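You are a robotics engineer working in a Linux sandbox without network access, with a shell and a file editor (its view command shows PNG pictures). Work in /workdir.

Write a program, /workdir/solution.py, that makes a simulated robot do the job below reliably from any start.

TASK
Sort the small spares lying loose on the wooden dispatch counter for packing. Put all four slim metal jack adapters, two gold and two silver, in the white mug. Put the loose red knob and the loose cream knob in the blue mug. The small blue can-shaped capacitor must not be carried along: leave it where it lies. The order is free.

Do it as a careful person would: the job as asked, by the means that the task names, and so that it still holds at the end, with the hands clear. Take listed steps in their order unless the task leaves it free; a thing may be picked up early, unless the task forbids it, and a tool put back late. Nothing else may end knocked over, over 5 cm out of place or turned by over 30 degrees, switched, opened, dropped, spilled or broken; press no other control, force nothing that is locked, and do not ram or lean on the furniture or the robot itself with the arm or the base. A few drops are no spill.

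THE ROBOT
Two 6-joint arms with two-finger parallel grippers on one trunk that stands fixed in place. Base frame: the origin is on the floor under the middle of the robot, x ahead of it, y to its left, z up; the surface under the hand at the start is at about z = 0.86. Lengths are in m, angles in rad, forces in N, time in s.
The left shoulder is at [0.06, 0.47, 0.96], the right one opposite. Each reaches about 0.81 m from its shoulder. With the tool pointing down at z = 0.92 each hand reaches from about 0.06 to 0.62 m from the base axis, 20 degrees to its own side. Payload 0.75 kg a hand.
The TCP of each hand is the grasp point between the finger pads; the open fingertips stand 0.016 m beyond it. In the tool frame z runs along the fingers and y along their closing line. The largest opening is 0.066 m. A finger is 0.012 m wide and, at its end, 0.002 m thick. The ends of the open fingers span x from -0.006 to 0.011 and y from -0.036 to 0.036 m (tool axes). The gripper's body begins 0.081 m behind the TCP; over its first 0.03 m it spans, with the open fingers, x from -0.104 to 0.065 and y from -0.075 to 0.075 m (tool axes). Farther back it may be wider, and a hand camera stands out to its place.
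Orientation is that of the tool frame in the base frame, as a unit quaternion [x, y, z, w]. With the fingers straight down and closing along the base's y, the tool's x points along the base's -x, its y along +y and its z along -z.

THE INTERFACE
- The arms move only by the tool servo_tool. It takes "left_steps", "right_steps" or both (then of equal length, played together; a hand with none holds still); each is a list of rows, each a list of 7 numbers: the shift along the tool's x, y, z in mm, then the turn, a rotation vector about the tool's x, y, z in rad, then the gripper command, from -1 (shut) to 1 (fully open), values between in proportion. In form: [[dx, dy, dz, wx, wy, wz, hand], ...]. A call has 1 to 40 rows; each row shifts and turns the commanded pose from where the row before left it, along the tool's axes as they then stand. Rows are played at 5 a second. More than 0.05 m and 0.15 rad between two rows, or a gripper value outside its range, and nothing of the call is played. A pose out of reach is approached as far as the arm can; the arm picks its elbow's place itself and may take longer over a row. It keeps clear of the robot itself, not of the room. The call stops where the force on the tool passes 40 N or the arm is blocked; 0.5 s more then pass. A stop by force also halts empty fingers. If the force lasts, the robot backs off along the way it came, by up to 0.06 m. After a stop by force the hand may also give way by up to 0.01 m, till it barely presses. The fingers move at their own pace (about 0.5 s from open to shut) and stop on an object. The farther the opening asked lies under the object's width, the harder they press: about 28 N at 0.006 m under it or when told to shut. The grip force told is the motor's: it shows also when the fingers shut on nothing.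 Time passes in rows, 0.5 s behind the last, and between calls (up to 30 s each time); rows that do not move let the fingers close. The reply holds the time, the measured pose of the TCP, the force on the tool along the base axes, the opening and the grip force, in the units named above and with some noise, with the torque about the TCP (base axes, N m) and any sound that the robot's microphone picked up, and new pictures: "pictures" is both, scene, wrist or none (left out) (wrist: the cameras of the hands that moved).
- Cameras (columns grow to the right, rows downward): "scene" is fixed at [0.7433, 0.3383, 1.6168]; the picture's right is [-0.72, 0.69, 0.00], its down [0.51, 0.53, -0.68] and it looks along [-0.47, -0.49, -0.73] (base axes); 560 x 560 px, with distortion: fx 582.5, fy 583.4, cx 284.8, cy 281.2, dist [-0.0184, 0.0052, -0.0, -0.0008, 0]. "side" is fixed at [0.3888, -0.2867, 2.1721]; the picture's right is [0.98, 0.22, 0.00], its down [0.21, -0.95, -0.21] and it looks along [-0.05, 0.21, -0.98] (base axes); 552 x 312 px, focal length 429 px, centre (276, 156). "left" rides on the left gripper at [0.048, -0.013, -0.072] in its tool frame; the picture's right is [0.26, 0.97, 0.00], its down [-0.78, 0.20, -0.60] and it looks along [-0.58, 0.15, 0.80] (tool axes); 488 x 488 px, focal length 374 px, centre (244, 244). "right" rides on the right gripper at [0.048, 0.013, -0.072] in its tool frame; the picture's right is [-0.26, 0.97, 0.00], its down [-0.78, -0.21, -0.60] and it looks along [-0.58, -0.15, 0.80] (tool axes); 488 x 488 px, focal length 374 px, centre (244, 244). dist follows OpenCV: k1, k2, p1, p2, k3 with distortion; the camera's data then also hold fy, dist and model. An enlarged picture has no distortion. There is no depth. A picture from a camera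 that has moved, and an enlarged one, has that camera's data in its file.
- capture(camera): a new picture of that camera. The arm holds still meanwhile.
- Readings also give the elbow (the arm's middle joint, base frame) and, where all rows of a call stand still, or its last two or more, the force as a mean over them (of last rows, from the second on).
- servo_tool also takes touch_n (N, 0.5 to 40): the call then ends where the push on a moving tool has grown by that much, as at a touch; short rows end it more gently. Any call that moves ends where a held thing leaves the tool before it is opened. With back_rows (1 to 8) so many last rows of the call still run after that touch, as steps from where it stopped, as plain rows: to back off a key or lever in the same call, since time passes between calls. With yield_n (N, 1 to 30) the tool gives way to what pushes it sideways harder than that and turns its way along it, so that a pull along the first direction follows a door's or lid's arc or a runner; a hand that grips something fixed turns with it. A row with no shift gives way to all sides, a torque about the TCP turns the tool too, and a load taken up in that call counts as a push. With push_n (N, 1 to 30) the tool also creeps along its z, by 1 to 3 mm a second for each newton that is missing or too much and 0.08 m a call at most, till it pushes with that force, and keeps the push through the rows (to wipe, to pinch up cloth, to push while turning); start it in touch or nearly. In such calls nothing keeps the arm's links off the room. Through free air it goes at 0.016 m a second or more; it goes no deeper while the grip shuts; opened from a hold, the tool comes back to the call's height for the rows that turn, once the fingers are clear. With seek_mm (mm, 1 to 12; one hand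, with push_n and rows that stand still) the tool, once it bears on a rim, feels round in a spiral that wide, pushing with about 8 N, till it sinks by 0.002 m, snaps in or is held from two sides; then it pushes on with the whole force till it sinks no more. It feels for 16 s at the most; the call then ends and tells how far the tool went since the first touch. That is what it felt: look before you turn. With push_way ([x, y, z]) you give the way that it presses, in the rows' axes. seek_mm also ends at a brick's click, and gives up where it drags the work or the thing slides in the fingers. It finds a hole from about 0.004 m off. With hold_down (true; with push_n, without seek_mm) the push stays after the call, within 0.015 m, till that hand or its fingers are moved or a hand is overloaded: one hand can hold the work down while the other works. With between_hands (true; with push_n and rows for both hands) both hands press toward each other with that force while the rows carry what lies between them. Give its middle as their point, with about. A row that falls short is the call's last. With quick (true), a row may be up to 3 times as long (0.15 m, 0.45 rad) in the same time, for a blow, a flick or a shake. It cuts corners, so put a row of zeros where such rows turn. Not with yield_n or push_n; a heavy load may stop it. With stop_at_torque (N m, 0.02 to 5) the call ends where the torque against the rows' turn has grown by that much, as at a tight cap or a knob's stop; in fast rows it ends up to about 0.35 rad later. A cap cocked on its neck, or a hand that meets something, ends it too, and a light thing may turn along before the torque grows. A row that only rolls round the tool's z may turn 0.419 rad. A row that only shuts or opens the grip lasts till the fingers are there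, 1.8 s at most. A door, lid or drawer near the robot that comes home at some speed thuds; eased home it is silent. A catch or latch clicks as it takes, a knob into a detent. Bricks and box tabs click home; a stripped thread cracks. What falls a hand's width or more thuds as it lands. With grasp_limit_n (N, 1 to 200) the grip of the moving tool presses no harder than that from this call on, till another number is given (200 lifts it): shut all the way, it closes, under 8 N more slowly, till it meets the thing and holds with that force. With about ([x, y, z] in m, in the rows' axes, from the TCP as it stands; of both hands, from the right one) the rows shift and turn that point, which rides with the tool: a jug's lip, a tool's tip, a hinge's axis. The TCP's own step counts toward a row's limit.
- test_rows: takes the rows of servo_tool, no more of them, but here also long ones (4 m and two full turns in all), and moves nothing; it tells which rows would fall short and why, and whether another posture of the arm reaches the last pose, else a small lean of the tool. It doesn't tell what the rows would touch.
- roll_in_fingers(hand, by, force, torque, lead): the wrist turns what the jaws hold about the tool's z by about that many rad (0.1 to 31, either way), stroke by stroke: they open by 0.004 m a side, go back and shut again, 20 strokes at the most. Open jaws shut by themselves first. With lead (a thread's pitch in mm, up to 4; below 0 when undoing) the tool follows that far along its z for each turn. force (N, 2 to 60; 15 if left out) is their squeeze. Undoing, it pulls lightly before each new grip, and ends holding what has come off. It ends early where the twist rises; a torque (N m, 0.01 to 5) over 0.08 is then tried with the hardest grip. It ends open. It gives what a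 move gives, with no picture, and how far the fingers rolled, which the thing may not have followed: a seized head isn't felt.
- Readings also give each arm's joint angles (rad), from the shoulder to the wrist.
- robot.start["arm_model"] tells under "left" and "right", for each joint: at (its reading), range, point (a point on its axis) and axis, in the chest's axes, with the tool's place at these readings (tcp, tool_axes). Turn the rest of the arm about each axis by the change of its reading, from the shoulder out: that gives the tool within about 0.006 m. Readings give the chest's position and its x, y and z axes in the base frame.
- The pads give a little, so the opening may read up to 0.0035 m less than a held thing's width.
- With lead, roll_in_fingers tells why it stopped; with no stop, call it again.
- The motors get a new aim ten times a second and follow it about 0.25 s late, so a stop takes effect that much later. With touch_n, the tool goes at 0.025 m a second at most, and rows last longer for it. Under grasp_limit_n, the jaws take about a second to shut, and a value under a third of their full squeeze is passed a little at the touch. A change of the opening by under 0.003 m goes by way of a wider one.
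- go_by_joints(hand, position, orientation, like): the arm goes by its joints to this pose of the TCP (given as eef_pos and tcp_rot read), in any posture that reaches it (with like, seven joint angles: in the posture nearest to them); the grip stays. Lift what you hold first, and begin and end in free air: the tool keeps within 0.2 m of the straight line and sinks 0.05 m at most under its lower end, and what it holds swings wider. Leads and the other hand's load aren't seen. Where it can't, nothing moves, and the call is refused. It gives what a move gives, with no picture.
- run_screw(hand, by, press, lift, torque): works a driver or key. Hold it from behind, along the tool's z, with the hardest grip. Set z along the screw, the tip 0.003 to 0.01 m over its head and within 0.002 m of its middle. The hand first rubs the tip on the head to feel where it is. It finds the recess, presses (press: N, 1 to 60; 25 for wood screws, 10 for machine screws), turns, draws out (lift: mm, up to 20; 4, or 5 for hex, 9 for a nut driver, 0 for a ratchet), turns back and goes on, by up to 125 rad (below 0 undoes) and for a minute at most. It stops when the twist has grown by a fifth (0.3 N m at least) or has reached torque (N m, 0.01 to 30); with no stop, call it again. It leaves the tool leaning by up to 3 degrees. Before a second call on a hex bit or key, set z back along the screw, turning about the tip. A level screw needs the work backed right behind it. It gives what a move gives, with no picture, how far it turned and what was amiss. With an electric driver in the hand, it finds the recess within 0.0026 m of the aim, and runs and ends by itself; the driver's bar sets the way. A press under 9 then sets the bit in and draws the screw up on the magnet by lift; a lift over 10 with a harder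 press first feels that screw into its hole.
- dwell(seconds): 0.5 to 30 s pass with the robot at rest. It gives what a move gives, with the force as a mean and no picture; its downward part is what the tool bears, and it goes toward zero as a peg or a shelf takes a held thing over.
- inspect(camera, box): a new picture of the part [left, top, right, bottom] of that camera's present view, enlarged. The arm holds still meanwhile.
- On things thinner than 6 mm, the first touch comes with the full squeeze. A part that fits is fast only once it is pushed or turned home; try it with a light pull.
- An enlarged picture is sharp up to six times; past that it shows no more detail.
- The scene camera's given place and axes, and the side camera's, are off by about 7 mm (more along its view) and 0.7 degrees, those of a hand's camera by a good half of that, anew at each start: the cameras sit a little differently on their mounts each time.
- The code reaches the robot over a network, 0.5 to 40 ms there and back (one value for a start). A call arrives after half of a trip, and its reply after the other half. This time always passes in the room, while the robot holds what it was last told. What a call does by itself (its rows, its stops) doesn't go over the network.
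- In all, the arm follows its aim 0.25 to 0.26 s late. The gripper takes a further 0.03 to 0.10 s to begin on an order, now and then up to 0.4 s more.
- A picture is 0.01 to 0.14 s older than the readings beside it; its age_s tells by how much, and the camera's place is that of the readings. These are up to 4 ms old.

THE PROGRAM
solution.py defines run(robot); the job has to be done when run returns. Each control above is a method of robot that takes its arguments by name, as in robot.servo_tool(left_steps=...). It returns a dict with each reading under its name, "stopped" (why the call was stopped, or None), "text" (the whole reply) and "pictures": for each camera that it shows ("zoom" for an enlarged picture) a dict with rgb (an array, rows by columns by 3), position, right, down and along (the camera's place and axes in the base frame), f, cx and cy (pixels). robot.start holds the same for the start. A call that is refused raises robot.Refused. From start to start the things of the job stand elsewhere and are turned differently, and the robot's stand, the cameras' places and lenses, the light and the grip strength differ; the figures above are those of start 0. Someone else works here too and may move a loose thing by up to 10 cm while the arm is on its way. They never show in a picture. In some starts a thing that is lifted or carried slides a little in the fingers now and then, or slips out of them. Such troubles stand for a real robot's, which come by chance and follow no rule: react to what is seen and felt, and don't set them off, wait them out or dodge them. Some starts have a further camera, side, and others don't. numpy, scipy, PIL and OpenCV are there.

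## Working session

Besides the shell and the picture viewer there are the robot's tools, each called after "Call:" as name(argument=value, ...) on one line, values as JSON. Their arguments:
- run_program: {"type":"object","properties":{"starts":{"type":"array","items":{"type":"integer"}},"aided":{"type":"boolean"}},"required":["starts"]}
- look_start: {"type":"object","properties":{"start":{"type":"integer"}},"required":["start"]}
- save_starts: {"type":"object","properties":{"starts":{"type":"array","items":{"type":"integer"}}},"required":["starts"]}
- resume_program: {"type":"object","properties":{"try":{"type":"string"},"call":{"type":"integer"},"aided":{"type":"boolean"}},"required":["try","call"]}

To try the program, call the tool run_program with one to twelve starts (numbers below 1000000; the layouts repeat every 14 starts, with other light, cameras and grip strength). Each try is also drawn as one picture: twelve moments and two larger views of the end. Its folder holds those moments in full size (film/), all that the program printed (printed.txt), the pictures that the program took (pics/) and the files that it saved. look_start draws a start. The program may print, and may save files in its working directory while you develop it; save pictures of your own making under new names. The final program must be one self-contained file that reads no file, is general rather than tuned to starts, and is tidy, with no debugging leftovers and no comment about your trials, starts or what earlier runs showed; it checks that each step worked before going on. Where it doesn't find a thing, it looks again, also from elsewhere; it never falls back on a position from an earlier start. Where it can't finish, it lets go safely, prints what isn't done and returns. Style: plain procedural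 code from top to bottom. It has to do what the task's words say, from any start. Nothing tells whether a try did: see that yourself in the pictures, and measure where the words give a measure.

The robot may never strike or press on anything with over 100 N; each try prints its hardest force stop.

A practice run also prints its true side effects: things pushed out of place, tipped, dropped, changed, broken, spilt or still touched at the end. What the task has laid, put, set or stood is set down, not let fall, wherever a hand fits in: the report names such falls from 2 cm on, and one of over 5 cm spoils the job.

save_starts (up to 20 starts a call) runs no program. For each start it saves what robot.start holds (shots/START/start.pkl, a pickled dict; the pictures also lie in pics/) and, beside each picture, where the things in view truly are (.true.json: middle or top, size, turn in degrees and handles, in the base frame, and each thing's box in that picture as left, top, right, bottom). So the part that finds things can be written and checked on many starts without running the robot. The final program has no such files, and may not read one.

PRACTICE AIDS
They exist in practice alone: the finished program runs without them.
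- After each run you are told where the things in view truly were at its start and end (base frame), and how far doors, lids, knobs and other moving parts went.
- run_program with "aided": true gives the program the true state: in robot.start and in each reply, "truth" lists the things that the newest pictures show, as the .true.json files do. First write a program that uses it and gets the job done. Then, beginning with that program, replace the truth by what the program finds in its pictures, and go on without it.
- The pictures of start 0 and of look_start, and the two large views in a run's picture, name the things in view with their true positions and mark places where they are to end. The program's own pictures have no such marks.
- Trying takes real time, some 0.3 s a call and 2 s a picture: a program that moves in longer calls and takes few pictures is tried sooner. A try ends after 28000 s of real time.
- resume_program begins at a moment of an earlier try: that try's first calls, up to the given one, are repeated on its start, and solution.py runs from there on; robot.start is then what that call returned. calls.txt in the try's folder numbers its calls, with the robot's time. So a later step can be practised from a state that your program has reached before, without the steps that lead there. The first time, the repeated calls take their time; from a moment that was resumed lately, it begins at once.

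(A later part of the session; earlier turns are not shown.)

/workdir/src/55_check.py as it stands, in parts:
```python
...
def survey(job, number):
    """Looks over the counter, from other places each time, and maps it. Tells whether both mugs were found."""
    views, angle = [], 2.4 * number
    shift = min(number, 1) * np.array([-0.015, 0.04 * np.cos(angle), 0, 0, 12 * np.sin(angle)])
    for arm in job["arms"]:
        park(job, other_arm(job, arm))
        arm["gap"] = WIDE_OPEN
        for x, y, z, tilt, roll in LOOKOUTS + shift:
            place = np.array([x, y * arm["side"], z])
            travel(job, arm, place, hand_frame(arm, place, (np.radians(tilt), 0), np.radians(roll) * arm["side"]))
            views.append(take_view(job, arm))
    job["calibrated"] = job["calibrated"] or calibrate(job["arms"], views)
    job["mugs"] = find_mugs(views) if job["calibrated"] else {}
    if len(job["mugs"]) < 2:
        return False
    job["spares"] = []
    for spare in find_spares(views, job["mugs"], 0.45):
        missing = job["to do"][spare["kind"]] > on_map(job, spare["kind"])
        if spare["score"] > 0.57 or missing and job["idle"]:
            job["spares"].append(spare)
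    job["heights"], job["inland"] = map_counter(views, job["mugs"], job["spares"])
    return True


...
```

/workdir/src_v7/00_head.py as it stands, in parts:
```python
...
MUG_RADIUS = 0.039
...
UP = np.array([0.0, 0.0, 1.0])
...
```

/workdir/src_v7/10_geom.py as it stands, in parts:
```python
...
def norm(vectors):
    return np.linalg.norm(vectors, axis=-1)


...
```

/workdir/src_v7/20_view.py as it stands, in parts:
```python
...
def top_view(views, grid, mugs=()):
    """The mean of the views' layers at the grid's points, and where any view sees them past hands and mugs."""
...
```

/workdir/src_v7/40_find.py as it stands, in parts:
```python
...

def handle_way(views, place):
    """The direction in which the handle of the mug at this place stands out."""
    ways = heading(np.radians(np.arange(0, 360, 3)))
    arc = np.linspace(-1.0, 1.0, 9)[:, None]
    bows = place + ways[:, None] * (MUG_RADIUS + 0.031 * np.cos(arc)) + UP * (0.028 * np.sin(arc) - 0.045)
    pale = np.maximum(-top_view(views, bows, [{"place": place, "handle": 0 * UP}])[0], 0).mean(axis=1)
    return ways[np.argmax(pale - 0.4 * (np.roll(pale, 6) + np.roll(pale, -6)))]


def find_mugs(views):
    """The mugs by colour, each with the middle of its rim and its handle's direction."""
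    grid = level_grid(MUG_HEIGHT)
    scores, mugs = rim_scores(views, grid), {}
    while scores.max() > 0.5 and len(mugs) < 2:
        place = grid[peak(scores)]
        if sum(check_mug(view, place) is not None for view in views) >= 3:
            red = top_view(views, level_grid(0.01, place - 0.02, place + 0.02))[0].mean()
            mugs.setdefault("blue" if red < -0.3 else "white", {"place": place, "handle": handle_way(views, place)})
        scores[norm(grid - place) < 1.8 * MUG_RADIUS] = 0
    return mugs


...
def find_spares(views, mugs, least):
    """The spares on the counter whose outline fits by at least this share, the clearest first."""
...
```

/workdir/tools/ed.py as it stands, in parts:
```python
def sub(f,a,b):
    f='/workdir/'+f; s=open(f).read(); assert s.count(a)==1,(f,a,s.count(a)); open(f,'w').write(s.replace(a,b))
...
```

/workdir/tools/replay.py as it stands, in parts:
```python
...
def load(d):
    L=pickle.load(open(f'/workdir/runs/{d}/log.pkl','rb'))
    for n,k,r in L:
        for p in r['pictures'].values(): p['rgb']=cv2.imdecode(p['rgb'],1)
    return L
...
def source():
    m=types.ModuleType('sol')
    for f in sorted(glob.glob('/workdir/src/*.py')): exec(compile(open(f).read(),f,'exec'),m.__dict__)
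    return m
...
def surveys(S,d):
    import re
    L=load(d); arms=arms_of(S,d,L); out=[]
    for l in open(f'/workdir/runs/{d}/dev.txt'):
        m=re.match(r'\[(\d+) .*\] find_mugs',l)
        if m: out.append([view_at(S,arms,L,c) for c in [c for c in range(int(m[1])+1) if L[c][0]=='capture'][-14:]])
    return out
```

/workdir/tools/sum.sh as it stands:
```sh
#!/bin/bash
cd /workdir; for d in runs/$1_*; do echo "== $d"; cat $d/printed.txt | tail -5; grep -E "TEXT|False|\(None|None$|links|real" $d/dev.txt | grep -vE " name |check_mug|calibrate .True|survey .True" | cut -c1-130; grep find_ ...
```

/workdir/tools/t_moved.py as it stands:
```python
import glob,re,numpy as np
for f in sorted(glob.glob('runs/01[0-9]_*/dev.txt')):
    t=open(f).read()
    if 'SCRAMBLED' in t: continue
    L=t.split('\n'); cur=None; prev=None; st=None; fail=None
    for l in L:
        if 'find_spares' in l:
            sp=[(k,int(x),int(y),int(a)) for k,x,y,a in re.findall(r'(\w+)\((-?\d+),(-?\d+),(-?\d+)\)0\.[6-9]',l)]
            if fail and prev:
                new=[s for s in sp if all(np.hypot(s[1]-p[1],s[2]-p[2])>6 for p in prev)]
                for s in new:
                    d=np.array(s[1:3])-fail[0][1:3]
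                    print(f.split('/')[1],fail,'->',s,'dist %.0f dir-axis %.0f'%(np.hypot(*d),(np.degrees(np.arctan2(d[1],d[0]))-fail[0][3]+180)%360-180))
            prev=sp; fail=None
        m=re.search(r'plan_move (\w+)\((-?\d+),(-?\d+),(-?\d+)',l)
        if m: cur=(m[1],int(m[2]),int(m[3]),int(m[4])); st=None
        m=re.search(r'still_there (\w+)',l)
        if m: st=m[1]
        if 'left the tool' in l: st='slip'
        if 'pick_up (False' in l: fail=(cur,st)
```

Call:
run_program(starts=[283,284,286,287,290,291,292,295,296,302])

```text
start 283: the program ran to its end; ended at 357 s after 196 calls; force stops 0; side effects: none; picture: runs/019_start283/film.png
truly, at the start (base frame, m): jack adapter middle [0.349, -0.144, 0.866], turned 41.0 degrees; mug middle [0.57, -0.25, 0.907], turned 96.0 degrees; jack adapter middle [0.35, -0.295, 0.866], turned 107.0 degrees; jack adapter middle [0.353, -0.226, 0.866], turned 90.0 degrees; jack adapter middle [0.397, -0.061, 0.866], turned 135.0 degrees; spare knob middle [0.436, -0.201, 0.869], turned -14.0 degrees; mug middle [0.576, -0.068, 0.907], turned 2.0 degrees; spare knob middle [0.464, -0.028, 0.869], turned 54.0 degrees; capacitor middle [0.368, 0.014, 0.869], turned 97.0 degrees; ink pad middle [0.41, 0.37, 0.866], turned 93.0 degrees; tape box middle [0.43, -0.425, 0.87], turned 94.0 degrees; dispatch card middle [0.41, 0.65, 0.86], turned 90.0 degrees; rubber stamp middle [0.41, 0.23, 0.896], turned 90.0 degrees; wrapper power switch middle [0.537, -0.56, 0.899], turned to -0.0 degrees (shut 0.0, open 38.0)
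truly, at the end (base frame, m): jack adapter middle [0.574, -0.276, 0.873], turned -64.0 degrees; mug middle [0.57, -0.25, 0.907], turned 96.0 degrees; jack adapter middle [0.582, -0.288, 0.896], turned 44.0 degrees; jack adapter middle [0.572, -0.267, 0.883], turned -74.0 degrees; jack adapter middle [0.564, -0.262, 0.873], turned -49.0 degrees; spare knob middle [0.55, -0.076, 0.876], turned 17.0 degrees; mug middle [0.576, -0.068, 0.907], turned 2.0 degrees; spare knob middle [0.572, -0.056, 0.876], turned 78.0 degrees; capacitor middle [0.368, 0.014, 0.869], turned 97.0 degrees; tape box middle [0.43, -0.425, 0.87], turned 94.0 degrees; ink pad middle [0.41, 0.37, 0.866], turned 93.0 degrees; dispatch card middle [0.41, 0.65, 0.86], turned 90.0 degrees; compact disc case middle [0.43, -0.67, 0.865], turned 100.0 degrees; wrapper power switch middle [0.537, -0.56, 0.899], turned to -0.0 degrees (shut 0.0, open 38.0); rubber stamp middle [0.41, 0.23, 0.896], turned 90.0 degrees; wrapper seal button middle [0.546, -0.62, 0.903], slid to -0.0 (shut 0.0, open 0.004)
truly, parts that move: wrapper power switch turns from 0 (shut) to 38 (open) degrees: -0 at the start, -0 to -0 on the way, -0 at the end; wrapper seal button slides from 0 (shut) to 4 (open) mm: -0 at the start, -0 to -0 on the way, -0 at the end; printer print button slides from 0 (shut) to 4 (open) mm: -0 at the start, -0 to -0 on the way, -0 at the end; scale tare button slides from 0 (shut) to 4 (open) mm: -0 at the start, -0 to -0 on the way, -0 at the end; rewinder feed reel turns from 0 (shut) to 360 (open) degrees: 0 at the start, 0 to 0 on the way, 0 at the end; top label drawer slides from 0 (shut) to 368 (open) mm: 0 at the start, 0 to 0 on the way, 0 at the end; rewinder crank turns from 0 (shut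) to 360 (open) degrees: 0 at the start, 0 to 0 on the way, 0 at the end; shrink wrapper hood turns from 0 (shut) to 70 (open) degrees: -0 at the start, -0 to -0 on the way, -0 at the end

start 284: the program ran to its end; ended at 383 s after 207 calls; force stops 0; side effects: none; picture: runs/019_start284/film.png
truly, at the start (base frame, m): jack adapter middle [0.453, -0.157, 0.866], turned 29.0 degrees; mug middle [0.571, -0.243, 0.907], turned 0.0 degrees; jack adapter middle [0.395, -0.163, 0.866], turned -17.0 degrees; jack adapter middle [0.468, -0.214, 0.866], turned 69.0 degrees; jack adapter middle [0.331, -0.245, 0.866], turned -171.0 degrees; spare knob middle [0.347, -0.088, 0.869], turned 49.0 degrees; mug middle [0.573, 0.047, 0.907], turned -35.0 degrees; spare knob middle [0.467, 0.091, 0.869], turned -129.0 degrees; capacitor middle [0.34, 0.078, 0.869], turned 159.0 degrees; ink pad middle [0.41, 0.37, 0.866], turned 93.0 degrees; tape box middle [0.43, -0.452, 0.87], turned 94.0 degrees; dispatch card middle [0.41, 0.65, 0.86], turned 90.0 degrees; rubber stamp middle [0.41, 0.23, 0.896], turned 90.0 degrees; scale tare button middle [0.584, 0.25, 0.909], slid to -0.0 (shut 0.0, open 0.004); wrapper power switch middle [0.537, -0.56, 0.899], turned to -0.0 degrees (shut 0.0, open 38.0)
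truly, at the end (base frame, m): jack adapter middle [0.541, -0.238, 0.877], turned -20.0 degrees; mug middle [0.571, -0.243, 0.907], turned 0.0 degrees; jack adapter middle [0.554, -0.239, 0.88], turned -60.0 degrees; jack adapter middle [0.551, -0.253, 0.873], turned -104.0 degrees; jack adapter middle [0.56, -0.25, 0.885], turned -133.0 degrees; spare knob middle [0.555, 0.063, 0.876], turned 67.0 degrees; mug middle [0.573, 0.047, 0.907], turned -35.0 degrees; spare knob middle [0.555, 0.036, 0.879], turned 100.0 degrees; capacitor middle [0.34, 0.078, 0.869], turned 159.0 degrees; tape box middle [0.43, -0.452, 0.87], turned 94.0 degrees; ink pad middle [0.41, 0.37, 0.866], turned 93.0 degrees; compact disc case middle [0.43, -0.67, 0.865], turned 100.0 degrees; wrapper power switch middle [0.537, -0.56, 0.899], turned to -0.0 degrees (shut 0.0, open 38.0); rubber stamp middle [0.41, 0.23, 0.896], turned 90.0 degrees; wrapper seal button middle [0.546, -0.62, 0.903], slid to -0.0 (shut 0.0, open 0.004); scale tare button middle [0.584, 0.25, 0.909], slid to -0.0 (shut 0.0, open 0.004)
truly, parts that move: scale tare button slides from 0 (shut) to 4 (open) mm: -0 at the start, -0 to -0 on the way, -0 at the end; wrapper power switch turns from 0 (shut) to 38 (open) degrees: -0 at the start, -0 to -0 on the way, -0 at the end; top label drawer slides from 0 (shut) to 368 (open) mm: 0 at the start, 0 to 0 on the way, 0 at the end; rewinder feed reel turns from 0 (shut) to 360 (open) degrees: 0 at the start, 0 to 0 on the way, 0 at the end; top shirt drawer slides from 0 (shut) to 368 (open) mm: 0 at the start, 0 to 0 on the way, 0 at the end; rewinder crank turns from 0 (shut) to 360 (open) degrees: 0 at the start, 0 to 0 on the way, 0 at the end; shrink wrapper hood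 turns from 0 (shut) to 70 (open) degrees: -0 at the start, -0 to -0 on the way, -0 at the end; wrapper seal button slides from 0 (shut) to 4 (open) mm: -0 at the start, -0 to -0 on the way, -0 at the end

start 286: the program ran to its end; ended at 380 s after 207 calls; force stops 0; side effects: none; picture: runs/019_start286/film.png
truly, at the start (base frame, m): jack adapter middle [0.471, -0.192, 0.866], turned -25.0 degrees; mug middle [0.554, -0.213, 0.907], turned 105.0 degrees; jack adapter middle [0.361, -0.33, 0.866], turned -18.0 degrees; jack adapter middle [0.334, -0.234, 0.866], turned -178.0 degrees; jack adapter middle [0.384, -0.103, 0.866], turned 166.0 degrees; spare knob middle [0.475, -0.04, 0.869], turned -40.0 degrees; mug middle [0.576, -0.052, 0.907], turned -38.0 degrees; spare knob middle [0.428, 0.124, 0.869], turned -115.0 degrees; capacitor middle [0.42, 0.033, 0.869], turned 113.0 degrees; ink pad middle [0.41, 0.37, 0.866], turned 93.0 degrees; dispatch card middle [0.41, 0.65, 0.86], turned 90.0 degrees; rubber stamp middle [0.41, 0.23, 0.896], turned 90.0 degrees; scale tare button middle [0.584, 0.25, 0.909], slid to -0.0 (shut 0.0, open 0.004); printer print button middle [0.715, 0.635, 0.974], slid to -0.0 (shut 0.0, open 0.004); tape box middle [0.43, -0.479, 0.87], turned 94.0 degrees; parcel scale middle [0.71, 0.35, 0.887], turned -90.0 degrees
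truly, at the end (base frame, m): jack adapter middle [0.55, -0.224, 0.873], turned -48.0 degrees; mug middle [0.554, -0.213, 0.907], turned 105.0 degrees; jack adapter middle [0.56, -0.242, 0.875], turned 99.0 degrees; jack adapter middle [0.563, -0.229, 0.875], turned -82.0 degrees; jack adapter middle [0.56, -0.237, 0.886], turned -75.0 degrees; spare knob middle [0.574, -0.03, 0.876], turned -17.0 degrees; mug middle [0.576, -0.052, 0.907], turned -38.0 degrees; spare knob middle [0.554, -0.047, 0.878], turned 171.0 degrees; capacitor middle [0.42, 0.033, 0.869], turned 113.0 degrees; tape box middle [0.43, -0.479, 0.87], turned 94.0 degrees; ink pad middle [0.41, 0.37, 0.866], turned 93.0 degrees; dispatch card middle [0.41, 0.65, 0.86], turned 90.0 degrees; compact disc case middle [0.43, -0.67, 0.865], turned 100.0 degrees; wrapper power switch middle [0.537, -0.56, 0.899], turned to -0.0 degrees (shut 0.0, open 38.0); wrapper seal button middle [0.546, -0.62, 0.903], slid to -0.0 (shut 0.0, open 0.004); rubber stamp middle [0.41, 0.23, 0.896], turned 90.0 degrees
truly, parts that move: scale tare button slides from 0 (shut) to 4 (open) mm: -0 at the start, -0 to -0 on the way, -0 at the end; printer print button slides from 0 (shut) to 4 (open) mm: -0 at the start, -0 to -0 on the way, -0 at the end; top label drawer slides from 0 (shut) to 368 (open) mm: 0 at the start, 0 to 0 on the way, 0 at the end; rewinder feed reel turns from 0 (shut) to 360 (open) degrees: 0 at the start, 0 to 0 on the way, 0 at the end; top shirt drawer slides from 0 (shut) to 368 (open) mm: 0 at the start, 0 to 0 on the way, 0 at the end; rewinder crank turns from 0 (shut) to 360 (open) degrees: 0 at the start, 0 to 0 on the way, 0 at the end; shrink wrapper hood turns from 0 (shut) to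 70 (open) degrees: -0 at the start, -0 to -0 on the way, -0 at the end; wrapper power switch turns from 0 (shut) to 38 (open) degrees: -0 at the start, -0 to -0 on the way, -0 at the end

start 287: the program ran to its end; ended at 363 s after 194 calls; force stops 0; side effects: none; picture: runs/019_start287/film.png
truly, at the start (base frame, m): jack adapter middle [0.54, -0.124, 0.866], turned -61.0 degrees; mug middle [0.62, -0.19, 0.907], turned -90.0 degrees; jack adapter middle [0.455, -0.155, 0.866], turned -112.0 degrees; jack adapter middle [0.388, -0.158, 0.866], turned 144.0 degrees; jack adapter middle [0.379, -0.031, 0.866], turned 160.0 degrees; spare knob middle [0.437, 0.117, 0.869], turned 122.0 degrees; mug middle [0.547, -0.007, 0.907], turned -8.0 degrees; spare knob middle [0.38, 0.121, 0.869], turned 175.0 degrees; capacitor middle [0.442, -0.006, 0.869], turned -37.0 degrees; rubber stamp middle [0.46, 0.18, 0.896], turned 90.0 degrees; tape box middle [0.48, -0.369, 0.87], turned 94.0 degrees; ink pad middle [0.46, 0.32, 0.866], turned 93.0 degrees; scale tare button middle [0.634, 0.2, 0.909], slid to -0.0 (shut 0.0, open 0.004)
truly, at the end (base frame, m): jack adapter middle [0.624, -0.178, 0.873], turned -62.0 degrees; mug middle [0.62, -0.19, 0.907], turned -90.0 degrees; jack adapter middle [0.619, -0.188, 0.885], turned 90.0 degrees; jack adapter middle [0.61, -0.173, 0.877], turned 20.0 degrees; jack adapter middle [0.624, -0.16, 0.885], turned -109.0 degrees; spare knob middle [0.526, -0.022, 0.876], turned -145.0 degrees; mug middle [0.547, -0.007, 0.907], turned -8.0 degrees; spare knob middle [0.527, 0.011, 0.878], turned 93.0 degrees; capacitor middle [0.442, -0.006, 0.869], turned -37.0 degrees; dispatch card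 middle [0.46, 0.6, 0.86], turned 90.0 degrees; tape box middle [0.48, -0.369, 0.87], turned 94.0 degrees; ink pad middle [0.46, 0.32, 0.866], turned 93.0 degrees; compact disc case middle [0.48, -0.72, 0.865], turned 100.0 degrees; wrapper power switch middle [0.587, -0.61, 0.899], turned to -0.0 degrees (shut 0.0, open 38.0); wrapper seal button middle [0.596, -0.67, 0.903], slid to -0.0 (shut 0.0, open 0.004); rubber stamp middle [0.46, 0.18, 0.896], turned 90.0 degrees
truly, parts that move: scale tare button slides from 0 (shut) to 4 (open) mm: -0 at the start, -0 to -0 on the way, -0 at the end; wrapper power switch turns from 0 (shut) to 38 (open) degrees: -0 at the start, -0 to -0 on the way, -0 at the end; rewinder feed reel turns from 0 (shut) to 360 (open) degrees: 0 at the start, 0 to 0 on the way, 0 at the end; top shirt drawer slides from 0 (shut) to 368 (open) mm: 0 at the start, 0 to 0 on the way, 0 at the end; rewinder crank turns from 0 (shut) to 360 (open) degrees: 0 at the start, 0 to 0 on the way, 0 at the end; shrink wrapper hood turns from 0 (shut) to 70 (open) degrees: -0 at the start, -0 to -0 on the way, -0 at the end; mailer cupboard door turns from 0 (shut) to 105 (open) degrees: 0 at the start, 0 to 0 on the way, 0 at the end; wrapper seal button slides from 0 (shut) to 4 (open) mm: -0 at the start, -0 to -0 on the way, -0 at the end

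start 290: the program ran to its end; ended at 563 s after 294 calls; force stops 0; side effects: none; picture: runs/019_start290/film.png
truly, at the start (base frame, m): jack adapter middle [0.409, 0.028, 0.866], turned -139.0 degrees; mug middle [0.59, -0.09, 0.907], turned -8.0 degrees; jack adapter middle [0.394, -0.039, 0.866], turned -89.0 degrees; jack adapter middle [0.366, -0.084, 0.866], turned -87.0 degrees; jack adapter middle [0.447, -0.078, 0.866], turned -73.0 degrees; spare knob middle [0.48, 0.049, 0.869], turned 2.0 degrees; mug middle [0.57, 0.079, 0.907], turned 90.0 degrees; spare knob middle [0.503, 0.202, 0.869], turned 123.0 degrees; capacitor middle [0.322, 0.162, 0.869], turned 178.0 degrees; rubber stamp middle [0.41, 0.18, 0.896], turned 90.0 degrees; ink pad middle [0.41, 0.32, 0.866], turned 93.0 degrees; tape box middle [0.43, -0.336, 0.87], turned 94.0 degrees; scale tare button middle [0.584, 0.2, 0.909], slid to -0.0 (shut 0.0, open 0.004)
truly, at the end (base frame, m): jack adapter middle [0.534, -0.017, 0.873], turned 152.0 degrees; mug middle [0.563, -0.024, 0.907], turned -4.0 degrees; jack adapter middle [0.552, -0.036, 0.884], turned 135.0 degrees; jack adapter middle [0.549, -0.027, 0.873], turned -25.0 degrees; jack adapter middle [0.542, -0.02, 0.882], turned -27.0 degrees; spare knob middle [0.58, 0.043, 0.876], turned 1.0 degrees; mug middle [0.57, 0.079, 0.907], turned 90.0 degrees; spare knob middle [0.564, 0.069, 0.878], turned 118.0 degrees; capacitor middle [0.322, 0.162, 0.869], turned 178.0 degrees; dispatch card middle [0.41, 0.6, 0.86], turned 90.0 degrees; tape box middle [0.43, -0.336, 0.87], turned 94.0 degrees; ink pad middle [0.41, 0.32, 0.866], turned 93.0 degrees; wrapper power switch middle [0.537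, -0.61, 0.899], turned to -0.0 degrees (shut 0.0, open 38.0); compact disc case middle [0.43, -0.72, 0.865], turned 100.0 degrees; wrapper seal button middle [0.546, -0.67, 0.903], slid to -0.0 (shut 0.0, open 0.004); rubber stamp middle [0.41, 0.18, 0.896], turned 90.0 degrees
truly, parts that move: scale tare button slides from 0 (shut) to 4 (open) mm: -0 at the start, -0 to -0 on the way, -0 at the end; wrapper power switch turns from 0 (shut) to 38 (open) degrees: -0 at the start, -0 to -0 on the way, -0 at the end; wrapper seal button slides from 0 (shut) to 4 (open) mm: -0 at the start, -0 to -0 on the way, -0 at the end; printer print button slides from 0 (shut) to 4 (open) mm: -0 at the start, -0 to -0 on the way, -0 at the end; printer label knob turns from 0 (shut) to 60 (open) degrees: 0 at the start, 0 to 0 on the way, 0 at the end; rewinder feed reel turns from 0 (shut) to 360 (open) degrees: 0 at the start, 0 to 0 on the way, 0 at the end; top shirt drawer slides from 0 (shut) to 368 (open) mm: 0 at the start, 0 to 0 on the way, 0 at the end; rewinder crank turns from 0 (shut) to 360 (open) degrees: 0 at the start, 0 to 0 on the way, 0 at the end

start 291: the program ran to its end; ended at 457 s after 251 calls; force stops 0; side effects: none; picture: runs/019_start291/film.png
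truly, at the start (base frame, m): jack adapter middle [0.343, -0.207, 0.866], turned 90.0 degrees; mug middle [0.566, -0.233, 0.907], turned 7.0 degrees; jack adapter middle [0.419, -0.242, 0.866], turned 81.0 degrees; jack adapter middle [0.431, -0.143, 0.866], turned -160.0 degrees; jack adapter middle [0.341, -0.11, 0.866], turned -55.0 degrees; spare knob middle [0.344, -0.002, 0.869], turned 149.0 degrees; mug middle [0.556, -0.087, 0.907], turned 7.0 degrees; spare knob middle [0.415, 0.012, 0.869], turned -156.0 degrees; capacitor middle [0.332, 0.071, 0.869], turned -24.0 degrees; ink pad middle [0.41, 0.37, 0.866], turned 93.0 degrees; dispatch card middle [0.41, 0.65, 0.86], turned 90.0 degrees; rubber stamp middle [0.41, 0.23, 0.896], turned 90.0 degrees; tape box middle [0.43, -0.394, 0.87], turned 94.0 degrees; scale tare button middle [0.584, 0.25, 0.909], slid to -0.0 (shut 0.0, open 0.004)
truly, at the end (base frame, m): jack adapter middle [0.556, -0.234, 0.892], turned -139.0 degrees; mug middle [0.566, -0.233, 0.907], turned 7.0 degrees; jack adapter middle [0.551, -0.238, 0.88], turned -132.0 degrees; jack adapter middle [0.544, -0.232, 0.873], turned -177.0 degrees; jack adapter middle [0.547, -0.227, 0.886], turned -22.0 degrees; spare knob middle [0.551, -0.078, 0.876], turned 140.0 degrees; mug middle [0.556, -0.087, 0.907], turned 7.0 degrees; spare knob middle [0.527, -0.082, 0.876], turned 92.0 degrees; capacitor middle [0.332, 0.071, 0.869], turned -24.0 degrees; ink pad middle [0.41, 0.37, 0.866], turned 93.0 degrees; tape box middle [0.43, -0.394, 0.87], turned 94.0 degrees; dispatch card middle [0.41, 0.65, 0.86], turned 90.0 degrees; compact disc case middle [0.43, -0.67, 0.865], turned 100.0 degrees; wrapper power switch middle [0.537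, -0.56, 0.899], turned to -0.0 degrees (shut 0.0, open 38.0); wrapper seal button middle [0.546, -0.62, 0.903], slid to -0.0 (shut 0.0, open 0.004); rubber stamp middle [0.41, 0.23, 0.896], turned 90.0 degrees
truly, parts that move: scale tare button slides from 0 (shut) to 4 (open) mm: -0 at the start, -0 to -0 on the way, -0 at the end; wrapper seal button slides from 0 (shut) to 4 (open) mm: -0 at the start, -0 to -0 on the way, -0 at the end; top label drawer slides from 0 (shut) to 368 (open) mm: 0 at the start, 0 to 0 on the way, 0 at the end; rewinder feed reel turns from 0 (shut) to 360 (open) degrees: 0 at the start, 0 to 0 on the way, 0 at the end; rewinder crank turns from 0 (shut) to 360 (open) degrees: 0 at the start, 0 to 0 on the way, 0 at the end; shrink wrapper hood turns from 0 (shut) to 70 (open) degrees: -0 at the start, -0 to -0 on the way, -0 at the end; mailer cupboard door turns from 0 (shut) to 105 (open) degrees: 0 at the start, 0 to 0 on the way, 0 at the end; top shirt drawer slides from 0 (shut) to 368 (open) mm: 0 at the start, 0 to 0 on the way, 0 at the end

start 292: the program ran to its end; ended at 378 s after 201 calls; force stops 0; side effects: none; picture: runs/019_start292/film.png
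truly, at the start (base frame, m): jack adapter middle [0.506, -0.11, 0.866], turned -180.0 degrees; mug middle [0.57, -0.23, 0.907], turned -90.0 degrees; jack adapter middle [0.345, -0.227, 0.866], turned 68.0 degrees; jack adapter middle [0.428, -0.181, 0.866], turned 106.0 degrees; jack adapter middle [0.356, -0.022, 0.866], turned -46.0 degrees; spare knob middle [0.428, -0.012, 0.869], turned 24.0 degrees; mug middle [0.553, 0.032, 0.907], turned 94.0 degrees; spare knob middle [0.468, 0.062, 0.869], turned -138.0 degrees; capacitor middle [0.36, 0.037, 0.869], turned 118.0 degrees; rubber stamp middle [0.41, 0.23, 0.896], turned 90.0 degrees; tape box middle [0.43, -0.409, 0.87], turned 94.0 degrees; scale tare button middle [0.584, 0.25, 0.909], slid to -0.0 (shut 0.0, open 0.004); ink pad middle [0.41, 0.37, 0.866], turned 93.0 degrees
truly, at the end (base frame, m): jack adapter middle [0.564, -0.208, 0.873], turned -61.0 degrees; mug middle [0.57, -0.23, 0.907], turned -90.0 degrees; jack adapter middle [0.573, -0.215, 0.88], turned -139.0 degrees; jack adapter middle [0.561, -0.221, 0.877], turned -128.0 degrees; jack adapter middle [0.573, -0.204, 0.887], turned -78.0 degrees; spare knob middle [0.565, 0.005, 0.876], turned 43.0 degrees; mug middle [0.553, 0.032, 0.907], turned 95.0 degrees; spare knob middle [0.547, 0.03, 0.878], turned -57.0 degrees; capacitor middle [0.36, 0.037, 0.869], turned 118.0 degrees; tape box middle [0.43, -0.409, 0.87], turned 94.0 degrees; ink pad middle [0.41, 0.37, 0.866], turned 93.0 degrees; dispatch card middle [0.41, 0.65, 0.86], turned 90.0 degrees; compact disc case middle [0.43, -0.67, 0.865], turned 100.0 degrees; wrapper power switch middle [0.537, -0.56, 0.899], turned to -0.0 degrees (shut 0.0, open 38.0); wrapper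 seal button middle [0.546, -0.62, 0.903], slid to -0.0 (shut 0.0, open 0.004); rubber stamp middle [0.41, 0.23, 0.896], turned 90.0 degrees
truly, parts that move: scale tare button slides from 0 (shut) to 4 (open) mm: -0 at the start, -0 to -0 on the way, -0 at the end; wrapper power switch turns from 0 (shut) to 38 (open) degrees: -0 at the start, -0 to -0 on the way, -0 at the end; wrapper seal button slides from 0 (shut) to 4 (open) mm: -0 at the start, -0 to -0 on the way, -0 at the end; printer print button slides from 0 (shut) to 4 (open) mm: -0 at the start, -0 to -0 on the way, -0 at the end; rewinder feed reel turns from 0 (shut) to 360 (open) degrees: 0 at the start, 0 to 0 on the way, 0 at the end; top label drawer slides from 0 (shut) to 368 (open) mm: 0 at the start, 0 to 0 on the way, 0 at the end; top shirt drawer slides from 0 (shut) to 368 (open) mm: 0 at the start, 0 to 0 on the way, 0 at the end; rewinder crank turns from 0 (shut) to 360 (open) degrees: 0 at the start, 0 to 0 on the way, 0 at the end

start 295: the program ran to its end; ended at 481 s after 246 calls; force stops 0; side effects: none; picture: runs/019_start295/film.png
truly, at the start (base frame, m): jack adapter middle [0.479, -0.24, 0.866], turned -1.0 degrees; mug middle [0.579, -0.242, 0.907], turned 31.0 degrees; jack adapter middle [0.467, -0.321, 0.866], turned -76.0 degrees; jack adapter middle [0.41, -0.247, 0.866], turned 121.0 degrees; jack adapter middle [0.343, -0.184, 0.866], turned 140.0 degrees; spare knob middle [0.377, 0.003, 0.869], turned 51.0 degrees; mug middle [0.556, -0.08, 0.907], turned -45.0 degrees; spare knob middle [0.559, 0.045, 0.869], turned -57.0 degrees; capacitor middle [0.436, -0.086, 0.869], turned 137.0 degrees; ink pad middle [0.41, 0.37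, 0.866], turned 93.0 degrees; dispatch card middle [0.41, 0.65, 0.86], turned 90.0 degrees; rubber stamp middle [0.41, 0.23, 0.896], turned 90.0 degrees; tape box middle [0.43, -0.464, 0.87], turned 94.0 degrees; scale tare button middle [0.584, 0.25, 0.909], slid to -0.0 (shut 0.0, open 0.004)
truly, at the end (base frame, m): jack adapter middle [0.559, -0.255, 0.873], turned 57.0 degrees; mug middle [0.579, -0.242, 0.907], turned 31.0 degrees; jack adapter middle [0.571, -0.25, 0.897], turned -91.0 degrees; jack adapter middle [0.564, -0.248, 0.884], turned -138.0 degrees; jack adapter middle [0.562, -0.239, 0.876], turned -82.0 degrees; spare knob middle [0.524, -0.065, 0.878], turned -142.0 degrees; mug middle [0.556, -0.08, 0.907], turned -45.0 degrees; spare knob middle [0.552, -0.063, 0.876], turned -79.0 degrees; capacitor middle [0.436, -0.086, 0.869], turned 137.0 degrees; tape box middle [0.43, -0.464, 0.87], turned 94.0 degrees; ink pad middle [0.41, 0.37, 0.866], turned 93.0 degrees; dispatch card middle [0.41, 0.65, 0.86], turned 90.0 degrees; compact disc case middle [0.43, -0.67, 0.865], turned 100.0 degrees; wrapper power switch middle [0.537, -0.56, 0.899], turned to -0.0 degrees (shut 0.0, open 38.0); wrapper seal button middle [0.546, -0.62, 0.903], slid to -0.0 (shut 0.0, open 0.004); rubber stamp middle [0.41, 0.23, 0.896], turned 90.0 degrees
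truly, parts that move: scale tare button slides from 0 (shut) to 4 (open) mm: -0 at the start, -0 to -0 on the way, -0 at the end; wrapper power switch turns from 0 (shut) to 38 (open) degrees: -0 at the start, -0 to -0 on the way, -0 at the end; rewinder feed reel turns from 0 (shut) to 360 (open) degrees: 0 at the start, 0 to 0 on the way, 0 at the end; top label drawer slides from 0 (shut) to 368 (open) mm: 0 at the start, 0 to 0 on the way, 0 at the end; top shirt drawer slides from 0 (shut) to 368 (open) mm: 0 at the start, 0 to 0 on the way, 0 at the end; rewinder crank turns from 0 (shut) to 360 (open) degrees: 0 at the start, 0 to 0 on the way, 0 at the end; shrink wrapper hood turns from 0 (shut) to 70 (open) degrees: -0 at the start, -0 to -0 on the way, -0 at the end; mailer cupboard door turns from 0 (shut) to 105 (open) degrees: 0 at the start, 0 to 0 on the way, 0 at the end

start 296: the program ran to its end; ended at 466 s after 245 calls; force stops 0; side effects: none; picture: runs/019_start296/film.png
truly, at the start (base frame, m): jack adapter middle [0.396, -0.045, 0.866], turned -45.0 degrees; mug middle [0.549, -0.267, 0.907], turned 159.0 degrees; jack adapter middle [0.404, -0.235, 0.866], turned 86.0 degrees; jack adapter middle [0.429, -0.316, 0.866], turned 98.0 degrees; jack adapter middle [0.454, -0.169, 0.866], turned -122.0 degrees; spare knob middle [0.522, -0.14, 0.869], turned 137.0 degrees; mug middle [0.549, 0.058, 0.907], turned -85.0 degrees; spare knob middle [0.473, 0.04, 0.869], turned 172.0 degrees; capacitor middle [0.324, 0.093, 0.869], turned 149.0 degrees; ink pad middle [0.41, 0.37, 0.866], turned 93.0 degrees; dispatch card middle [0.41, 0.65, 0.86], turned 90.0 degrees; rubber stamp middle [0.41, 0.23, 0.896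], turned 90.0 degrees; scale tare button middle [0.584, 0.25, 0.909], slid to -0.0 (shut 0.0, open 0.004); printer print button middle [0.715, 0.635, 0.974], slid to -0.0 (shut 0.0, open 0.004); tape box middle [0.43, -0.44, 0.87], turned 94.0 degrees; parcel scale middle [0.71, 0.35, 0.887], turned -90.0 degrees
truly, at the end (base frame, m): jack adapter middle [0.568, -0.274, 0.873], turned -67.0 degrees; mug middle [0.549, -0.267, 0.907], turned 160.0 degrees; jack adapter middle [0.58, -0.277, 0.883], turned -13.0 degrees; jack adapter middle [0.57, -0.266, 0.888], turned -169.0 degrees; jack adapter middle [0.56, -0.262, 0.873], turned 115.0 degrees; spare knob middle [0.544, 0.072, 0.88], turned -124.0 degrees; mug middle [0.549, 0.058, 0.907], turned -85.0 degrees; spare knob middle [0.562, 0.063, 0.876], turned 145.0 degrees; capacitor middle [0.324, 0.093, 0.869], turned 149.0 degrees; tape box middle [0.43, -0.44, 0.87], turned 94.0 degrees; ink pad middle [0.41, 0.37, 0.866], turned 93.0 degrees; dispatch card middle [0.41, 0.65, 0.86], turned 90.0 degrees; compact disc case middle [0.43, -0.67, 0.865], turned 100.0 degrees; wrapper power switch middle [0.537, -0.56, 0.899], turned to -0.0 degrees (shut 0.0, open 38.0); wrapper seal button middle [0.546, -0.62, 0.903], slid to -0.0 (shut 0.0, open 0.004); rubber stamp middle [0.41, 0.23, 0.896], turned 90.0 degrees
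truly, parts that move: scale tare button slides from 0 (shut) to 4 (open) mm: -0 at the start, -0 to -0 on the way, -0 at the end; printer print button slides from 0 (shut) to 4 (open) mm: -0 at the start, -0 to -0 on the way, -0 at the end; wrapper power switch turns from 0 (shut) to 38 (open) degrees: -0 at the start, -0 to -0 on the way, -0 at the end; top label drawer slides from 0 (shut) to 368 (open) mm: 0 at the start, 0 to 0 on the way, 0 at the end; rewinder feed reel turns from 0 (shut) to 360 (open) degrees: 0 at the start, 0 to 0 on the way, 0 at the end; rewinder crank turns from 0 (shut) to 360 (open) degrees: 0 at the start, 0 to 0 on the way, 0 at the end; top shirt drawer slides from 0 (shut) to 368 (open) mm: 0 at the start, 0 to 0 on the way, 0 at the end; shrink wrapper hood turns from 0 (shut) to 70 (open) degrees: -0 at the start, -0 to -0 on the way, -0 at the end

start 302: the program ran to its end; ended at 366 s after 199 calls; force stops 0; side effects: none; picture: runs/019_start302/film.png
truly, at the start (base frame, m): jack adapter middle [0.579, -0.041, 0.866], turned 29.0 degrees; mug middle [0.613, -0.168, 0.907], turned -90.0 degrees; jack adapter middle [0.507, -0.125, 0.866], turned 177.0 degrees; jack adapter middle [0.34, -0.114, 0.866], turned -9.0 degrees; jack adapter middle [0.397, -0.013, 0.866], turned -114.0 degrees; spare knob middle [0.486, -0.055, 0.869], turned 163.0 degrees; mug middle [0.613, 0.068, 0.907], turned 90.0 degrees; spare knob middle [0.471, 0.113, 0.869], turned -141.0 degrees; capacitor middle [0.326, 0.14, 0.869], turned 178.0 degrees; rubber stamp middle [0.41, 0.23, 0.896], turned 90.0 degrees; tape box middle [0.473, -0.347, 0.87], turned 94.0 degrees; ink pad middle [0.41, 0.37, 0.866],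 turned 93.0 degrees; scale tare button middle [0.584, 0.25, 0.909], slid to -0.0 (shut 0.0, open 0.004)
truly, at the end (base frame, m): jack adapter middle [0.621, -0.16, 0.873], turned 133.0 degrees; mug middle [0.613, -0.168, 0.907], turned -90.0 degrees; jack adapter middle [0.611, -0.153, 0.876], turned -33.0 degrees; jack adapter middle [0.602, -0.145, 0.873], turned -28.0 degrees; jack adapter middle [0.62, -0.154, 0.885], turned -43.0 degrees; spare knob middle [0.607, 0.061, 0.876], turned 176.0 degrees; mug middle [0.613, 0.068, 0.907], turned 90.0 degrees; spare knob middle [0.629, 0.041, 0.878], turned -158.0 degrees; capacitor middle [0.326, 0.14, 0.869], turned 178.0 degrees; ink pad middle [0.41, 0.37, 0.866], turned 93.0 degrees; dispatch card middle [0.41, 0.65, 0.86], turned 90.0 degrees; compact disc case middle [0.43, -0.67, 0.865], turned 100.0 degrees; tape box middle [0.473, -0.347, 0.87], turned 94.0 degrees; wrapper power switch middle [0.537, -0.56, 0.899], turned to -0.0 degrees (shut 0.0, open 38.0); wrapper seal button middle [0.546, -0.62, 0.903], slid to -0.0 (shut 0.0, open 0.004); rubber stamp middle [0.41, 0.23, 0.896], turned 90.0 degrees
truly, parts that move: scale tare button slides from 0 (shut) to 4 (open) mm: -0 at the start, -0 to -0 on the way, -0 at the end; wrapper power switch turns from 0 (shut) to 38 (open) degrees: -0 at the start, -0 to -0 on the way, -0 at the end; wrapper seal button slides from 0 (shut) to 4 (open) mm: -0 at the start, -0 to -0 on the way, -0 at the end; rewinder feed reel turns from 0 (shut) to 360 (open) degrees: 0 at the start, 0 to 0 on the way, 0 at the end; top label drawer slides from 0 (shut) to 368 (open) mm: 0 at the start, 0 to 0 on the way, 0 at the end; rewinder crank turns from 0 (shut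) to 360 (open) degrees: 0 at the start, 0 to 0 on the way, 0 at the end; shrink wrapper hood turns from 0 (shut) to 70 (open) degrees: -0 at the start, -0 to -0 on the way, -0 at the end; top shirt drawer slides from 0 (shut) to 368 (open) mm: 0 at the start, 0 to 0 on the way, 0 at the end
```

```bash
cd /workdir; tools/sum.sh 019; python3 tools/t_moved.py | grep ^019; grep -vE " name |check_mug" runs/019_start290/dev.txt | cut -c1-200
```

```text
== runs/019_start283
[30 t=58.1] calibrate links 84 marks 4072 miss 0.28
[196 t=357.0] real 850 cpu 26
knob(442,-194,0)0.68 | mug 0.44 0.6 | chg 0.234 0.4 
== runs/019_start284
[30 t=58.0] calibrate links 84 marks 3996 miss 0.27
[207 t=383.2] real 888 cpu 26
| mug 0.44 0.58 | chg 0.555 0.556 
== runs/019_start286
[30 t=59.5] calibrate links 80 marks 3851 miss 0.25
[207 t=379.8] real 947 cpu 24
| mug 0.59 0.67 | chg 0.363 0.443 
== runs/019_start287
[30 t=57.8] calibrate links 74 marks 3682 miss 0.25
[194 t=362.9] real 915 cpu 25
| mug 0.43 0.5 | chg 0.341 0.407 
== runs/019_start290
[30 t=58.5] calibrate links 79 marks 3973 miss 0.24
[233 t=427.1] plan_move None
[233 t=427.1] plan_move None
[263 t=490.3] plan_move None
[263 t=490.3] plan_move None
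[294 t=563.2] real 1250 cpu 40
knob(507,198,0)0.68 adapter(617,-10,-130)0.49 knob(624,-5,0)0.62 adapter(604,-22,45)0.50 adapter(587,121,170)0.49 knob(627,8,0)0.62 knob(623,-14,0)0.47 | mug 0.61 0.61 | chg 0.312 0.358 
== runs/019_start291
[30 t=58.0] calibrate links 75 marks 3753 miss 0.24
[162 t=275.6]    TEXT ['stopped in row 10 (right hand): the held thing left the tool; the commanded pose is now the measured one']
[164 t=278.0] pick_up (False, 0.0262)
[251 t=456.5] real 1091 cpu 35
adapter(321,-214,-5)0.60 | mug 0.57 0.61 | chg 0.348 0.381 
== runs/019_start292
[30 t=58.0] calibrate links 78 marks 3953 miss 0.23
[201 t=377.7] real 871 cpu 25
| mug 0.47 0.49 | chg 0.483 0.523 
== runs/019_start295
[30 t=58.9] calibrate links 80 marks 3887 miss 0.26
[92 t=179.5]    TEXT ['stopped in row 10 (right hand): the held thing left the tool; the commanded pose is now the measured one']
[94 t=181.9] pick_up (False, 0.0259)
[246 t=481.4] real 1042 cpu 29
| mug 0.49 0.52 | chg 0.36 0.379 
== runs/019_start296
[30 t=58.4] calibrate links 82 marks 3929 miss 0.27
[127 t=229.1] plan_move knob(534,-140,0)0.74 right grasp [ 7  3 25] release None
[130 t=239.6] still_there False
[133 t=244.0] pick_up (False, 0.0376)
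[245 t=466.5] real 1109 cpu 32
| mug 0.45 0.64 | chg 0.122 0.424 
== runs/019_start302
[30 t=58.9] calibrate links 82 marks 4063 miss 0.24
[199 t=365.7] real 925 cpu 28
| mug 0.53 0.55 | chg 0.372 0.436 
019_start291 (('adapter', 334, -205, 0), 'slip') -> ('adapter', 321, -214, -5) dist 16 dir-axis -145
019_start296 (('knob', 534, -140, 0), 'False') -> ('knob', 457, -156, 0) dist 79 dir-axis -168
[30 t=58.5] calibrate (True, None)
[30 t=58.5] calibrate links 79 marks 3973 miss 0.24
[30 t=58.5] find_mugs {'blue': ([573.0, 56.0], 87), 'white': ([573.0, -92.0], -6)}
[30 t=58.5] find_spares adapter(422,13,130)0.89 knob(483,45,0)0.87 adapter(383,-86,-175)0.85 adapter(463,-78,-165)0.81 adapter(411,-43,180)0.77 knob(507,198,0)0.71
[30 t=58.5] survey (True, 0, None)
[30 t=58.5] plan_move adapter(422,13,130)0.89 right grasp [  10    6 -102] release [30  0  0]
[62 t=131.5] find_mugs {'blue': ([573.0, 57.0], 87), 'white': ([547.0, -27.0], 96)}
[62 t=131.5] find_spares adapter(422,13,130)0.91 knob(483,45,0)0.86 adapter(383,-86,-175)0.85 adapter(464,-78,-165)0.81 adapter(412,-43,180)0.77 knob(507,198,0)0.68 adapter(617,-10,-130)0.49
[62 t=131.5] survey (True, 1, None)
[62 t=131.5] plan_move adapter(422,13,130)0.91 right grasp [  10    6 -102] release [40  0  0]
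[66 t=145.0] lower True err [ 1.1  0.6 23.6]
[67 t=145.0] still_there True
[71 t=148.7] settle True n=4 err [ 0.2  0.1 -0.2]
[74 t=153.6] pick_up (True, 0.0113)
[77 t=159.7] lower True err [ 0.7 -3.  28.3]
[83 t=164.6] settle True n=5 err [ 0.6 -1.3  1. ]
[86 t=168.3] put_in True
[88 t=173.8] changed_share (0.436, 7.21)
[88 t=173.8] plan_move knob(483,45,0)0.86 left grasp [11  5 25] release [35  0  0]
[93 t=193.2] lower True err [-0.5  0.1 26.1]
[94 t=193.2] still_there True
[98 t=196.7] settle True n=4 err [-1.  -0.1 -0.7]
[101 t=201.8] pick_up (True, 0.0189)
[104 t=205.5] lower True err [-2.   1.9 21.3]
[109 t=209.4] settle True n=4 err [-0.1  0.3  1.3]
[112 t=212.7] put_in True
[114 t=218.2] changed_share (0.312, 8.79)
[114 t=218.2] plan_move adapter(383,-86,-175)0.85 right grasp [  0   0 -45] release [40  0  0]
[117 t=230.8] lower True err [1.  1.7 5.7]
[118 t=230.8] still_there True
[120 t=232.7] settle True n=2 err [-0.2  0.3  0.3]
[122 t=236.8] pick_up (True, 0.0116)
[125 t=241.9] lower True err [-1.  -1.5 23.3]
[130 t=246.4] settle True n=4 err [ 0.4 -0.2  1.4]
[133 t=250.1] put_in True
[135 t=255.7] changed_share (0.417, 8.21)
[135 t=255.7] plan_move adapter(464,-78,-165)0.81 right grasp [  0   0 -29] release [40  0  0]
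[137 t=263.9] lower True err [ 1.3  0.4 24.8]
[138 t=263.9] still_there True
[141 t=266.8] settle True n=3 err [-0.4 -0.4 -0.9]
[144 t=271.9] pick_up (True, 0.0115)
[147 t=276.6] lower True err [ 0.1 -1.7 29.6]
[152 t=280.9] settle True n=4 err [0.1 0.2 2.4]
[155 t=284.6] put_in True
[157 t=290.2] changed_share (0.538, 9.57)
[157 t=290.2] plan_move adapter(412,-43,180)0.77 right grasp [  0   0 -50] release [40  0  0]
[159 t=298.8] lower True err [ 1.4  3.3 26.5]
[160 t=298.8] still_there True
[164 t=302.5] settle True n=4 err [0.3 0.3 1.1]
[167 t=307.5] pick_up (True, 0.0118)
[170 t=312.6] lower True err [-0.3 -3.1 26.2]
[176 t=317.4] settle True n=5 err [-0.2 -0.3  2.2]
[179 t=321.1] put_in True
[181 t=326.7] changed_share (0.434, 3.56)
[181 t=326.7] plan_move knob(507,198,0)0.68 left grasp [   2    3 -128] release [35  0  0]
[184 t=341.4] lower True err [ 2.6 -2.   6.1]
[185 t=341.4] still_there True
[188 t=343.9] settle True n=3 err [ 0.7  0.9 -0.4]
[190 t=347.9] pick_up (True, 0.0183)
[193 t=354.4] lower True err [-2.3  1.7 22.9]
[199 t=359.1] settle True n=5 err [ 0.1  0.1 -0.6]
[202 t=362.4] put_in True
[204 t=367.9] changed_share (0.358, 2.2)
[233 t=427.1] find_mugs {'blue': ([573.0, 57.0], 87), 'white': ([547.0, -27.0], 87)}
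[233 t=427.1] find_spares knob(624,-5,0)0.62 adapter(604,-22,45)0.50 adapter(587,121,170)0.49
[233 t=427.1] survey (True, 2, None)
[233 t=427.1] plan_move None
[233 t=427.1] plan_move None
[263 t=490.3] find_mugs {'blue': ([573.0, 57.0], 87), 'white': ([547.0, -27.0], 87)}
[263 t=490.3] find_spares knob(627,8,0)0.62
[263 t=490.3] survey (True, 3, None)
[263 t=490.3] plan_move None
[263 t=490.3] plan_move None
[293 t=554.6] find_mugs {'blue': ([573.0, 56.0], 87), 'white': ([547.0, -27.0], 84)}
[293 t=554.6] find_spares knob(623,-14,0)0.47
[293 t=554.6] survey (True, 4, None)
[294 t=563.2] END
[294 t=563.2] real 1250 cpu 40
```

```bash
cd /workdir && cp -r src src_v8 && python3 - <<'E'
import sys; sys.path.insert(0,'tools')
from ed import *
sub('src/40_find.py','''def handle_way(views, place):
    """The direction in which the handle of the mug at this place stands out."""''','''def handle_way(views, place, mugs):
    """The direction in which the handle of the mug at this place stands out, as seen past these mugs' bodies."""''')
sub('src/40_find.py','''top_view(views, bows, [{"place": place, "handle": 0 * UP}])[0]''','''top_view(views, bows, mugs)[0]''')
sub('src/40_find.py','''{"place": place, "handle": handle_way(views, place)})''','''{"place": place, "handle": np.zeros(3)})''')
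sub('src/40_find.py','''        scores[norm(grid - place) < 1.8 * MUG_RADIUS] = 0
    return mugs
''','''        scores[norm(grid - place) < 1.8 * MUG_RADIUS] = 0
    return {colour: {**mug, "handle": handle_way(views, mug["place"], mugs.values())} for colour, mug in mugs.items()}
''')
sub('src/55_check.py','''        if spare["score"] > 0.57 or missing and job["idle"]:''','''        if spare["score"] > 0.72 or missing and (spare["score"] > 0.57 or job["idle"]):''')
E
awk 'length>120{print FILENAME": "FNR}' src/*.py
cat > tools/t_handle.py <<'E'
import sys,re,json; sys.path.insert(0,'/workdir/tools')
from replay import *
S=source(); T={}
for f in glob.glob('shots/*/pics/*.true.json'):
    k=int(re.search(r'shots/\D*(\d+)',f)[1])%14; d=json.load(open(f))
    m=[t for t in (d if isinstance(d,list) else d['things']) if t['name']=='mug']
    if len(m)==2: T[k]=dict(zip(('white','blue'),[t['yaw'] for t in sorted(m,key=lambda t:t['centre'][1])]))
for f in sorted(glob.glob('runs/'+sys.argv[1]+'*/cal.pkl')):
    d=f.split('/')[1]; k=int(d.split('start')[1])%14; out=[]
    for views in surveys(S,d):
        mugs=S.find_mugs(views)
        out.append(' '.join('%4.0f'%((np.degrees(np.arctan2(m['handle'][1],m['handle'][0]))-T[k][c]+180)%360-180) for c,m in sorted(mugs.items())))
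        if len(sys.argv)>2: out[-1]+=' '+str([(s['kind'][0],round(float(s['score']),2)) for s in S.find_spares(views,mugs,.45)])
    print(d,k,' |'.join(out),flush=True)
E
nproc; timeout 500 python3 tools/t_handle.py 019_start290 x; timeout 200 python3 tools/t_handle.py 017_start239 x; timeout 200 python3 tools/t_bite.py 019 | grep -E "False|bite"
```

```text
2
019_start290 10   -3    2 [('a', 0.89), ('k', 0.87), ('a', 0.85), ('a', 0.81), ('a', 0.77), ('k', 0.72)] |  -3    5 [('a', 0.91), ('k', 0.86), ('a', 0.85), ('a', 0.81), ('a', 0.77), ('k', 0.68)] |  -3    8 [('a', 0.49)] |  -3    8 [] |  -3    5 []
017_start239 1    6   -1 [('a', 0.84), ('k', 0.82), ('k', 0.82), ('a', 0.81), ('a', 0.76), ('a', 0.76)] |   3   44 [('k', 0.86), ('a', 0.83), ('a', 0.83), ('a', 0.82), ('k', 0.81), ('a', 0.73)] |   6   41 []
42 bite lean pitch lowest gap fz
  3.0   0  28   1.1  11.4   3.1 False 019_start295
  5.4   1   1   0.5  11.2   7.1 False 019_start291
```

```bash
cd /workdir && for r in 015 016 017 019; do timeout 560 python3 tools/t_handle.py $r > /tmp/h_$r.txt 2>&1 & done; wait; cat /tmp/h_01*.txt
```

```text
015_start210 0    0   -3 |   0   -3
015_start211 1    3   -4 |  -6   -4 |  -9   -4 |  -9   -1 |  -9   -1 |  -6    2
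015_start212 2    4   -3 |   1    0
015_start213 3    4   -3 |   1   -3 |   1   -3 |   1   -3
015_start215 5    0    9 |   0    6
015_start216 6    2   -6 |   5   -3
015_start217 7    2   -3 |   2   -3
015_start218 8    0    0 |  -6   -3
015_start219 9   -1   -4 |  -4   -7 |  -1   -7
015_start223 13   -2    6 |  -2    3
016_start213 3    1   -3 |   1   -3
016_start214 4    2    3 |   2    3
016_start220 10   -3    5 |  -3    5 |  -3    5
016_start221 11    2    2 |   2    2
016_start222 12   -1    0 |  -1   -3
016_start225 1    3   -4 |   3   -4 |   3   -4
016_start226 2    4    0 |   4    0
016_start231 7    2    0 |   2   -6 |   2    3
016_start232 8   -3    0 |  -3   -3 |  -3    0
016_start233 9   -4   -4 |  -4   -7
017_start238 0    0   -3 |   0   -3
017_start239 1    6   -1 |   3   44 |   6   41
017_start240 2    4   -3 |   4    0
017_start243 5    0    3 |   0   -6
017_start246 8   -3    3 |  -6   -3 |  -3   -3
017_start247 9   -1   -4 |  -4   -7
017_start251 13   -2    9 |  -2    6
017_start254 2    4    0 |   4    0 |   4   -3
017_start260 8   -3   -3 |  -3   -3 |  -3   -3
017_start274 8   -3    3 |  -3   -3 |  -3   -3
019_start283 3    1   -3 |   1   -3
019_start284 4    2    3 |   2    3
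019_start286 6    2   -3 |   5    0
019_start287 7    2   -3 |   2   -3
019_start290 10   -3    2 |  -3    5 |  -3    8 |  -3    8 |  -3    5
019_start291 11   -1    5 |  -1    2 |   2   -1
019_start292 12   -1    0 |  -1   -3
019_start295 1    3   -1 |   3   -4 |   3   -4
019_start296 2    4    0 |   4    0 |   4   -3
019_start302 8   -3    0 |  -3   -3
```

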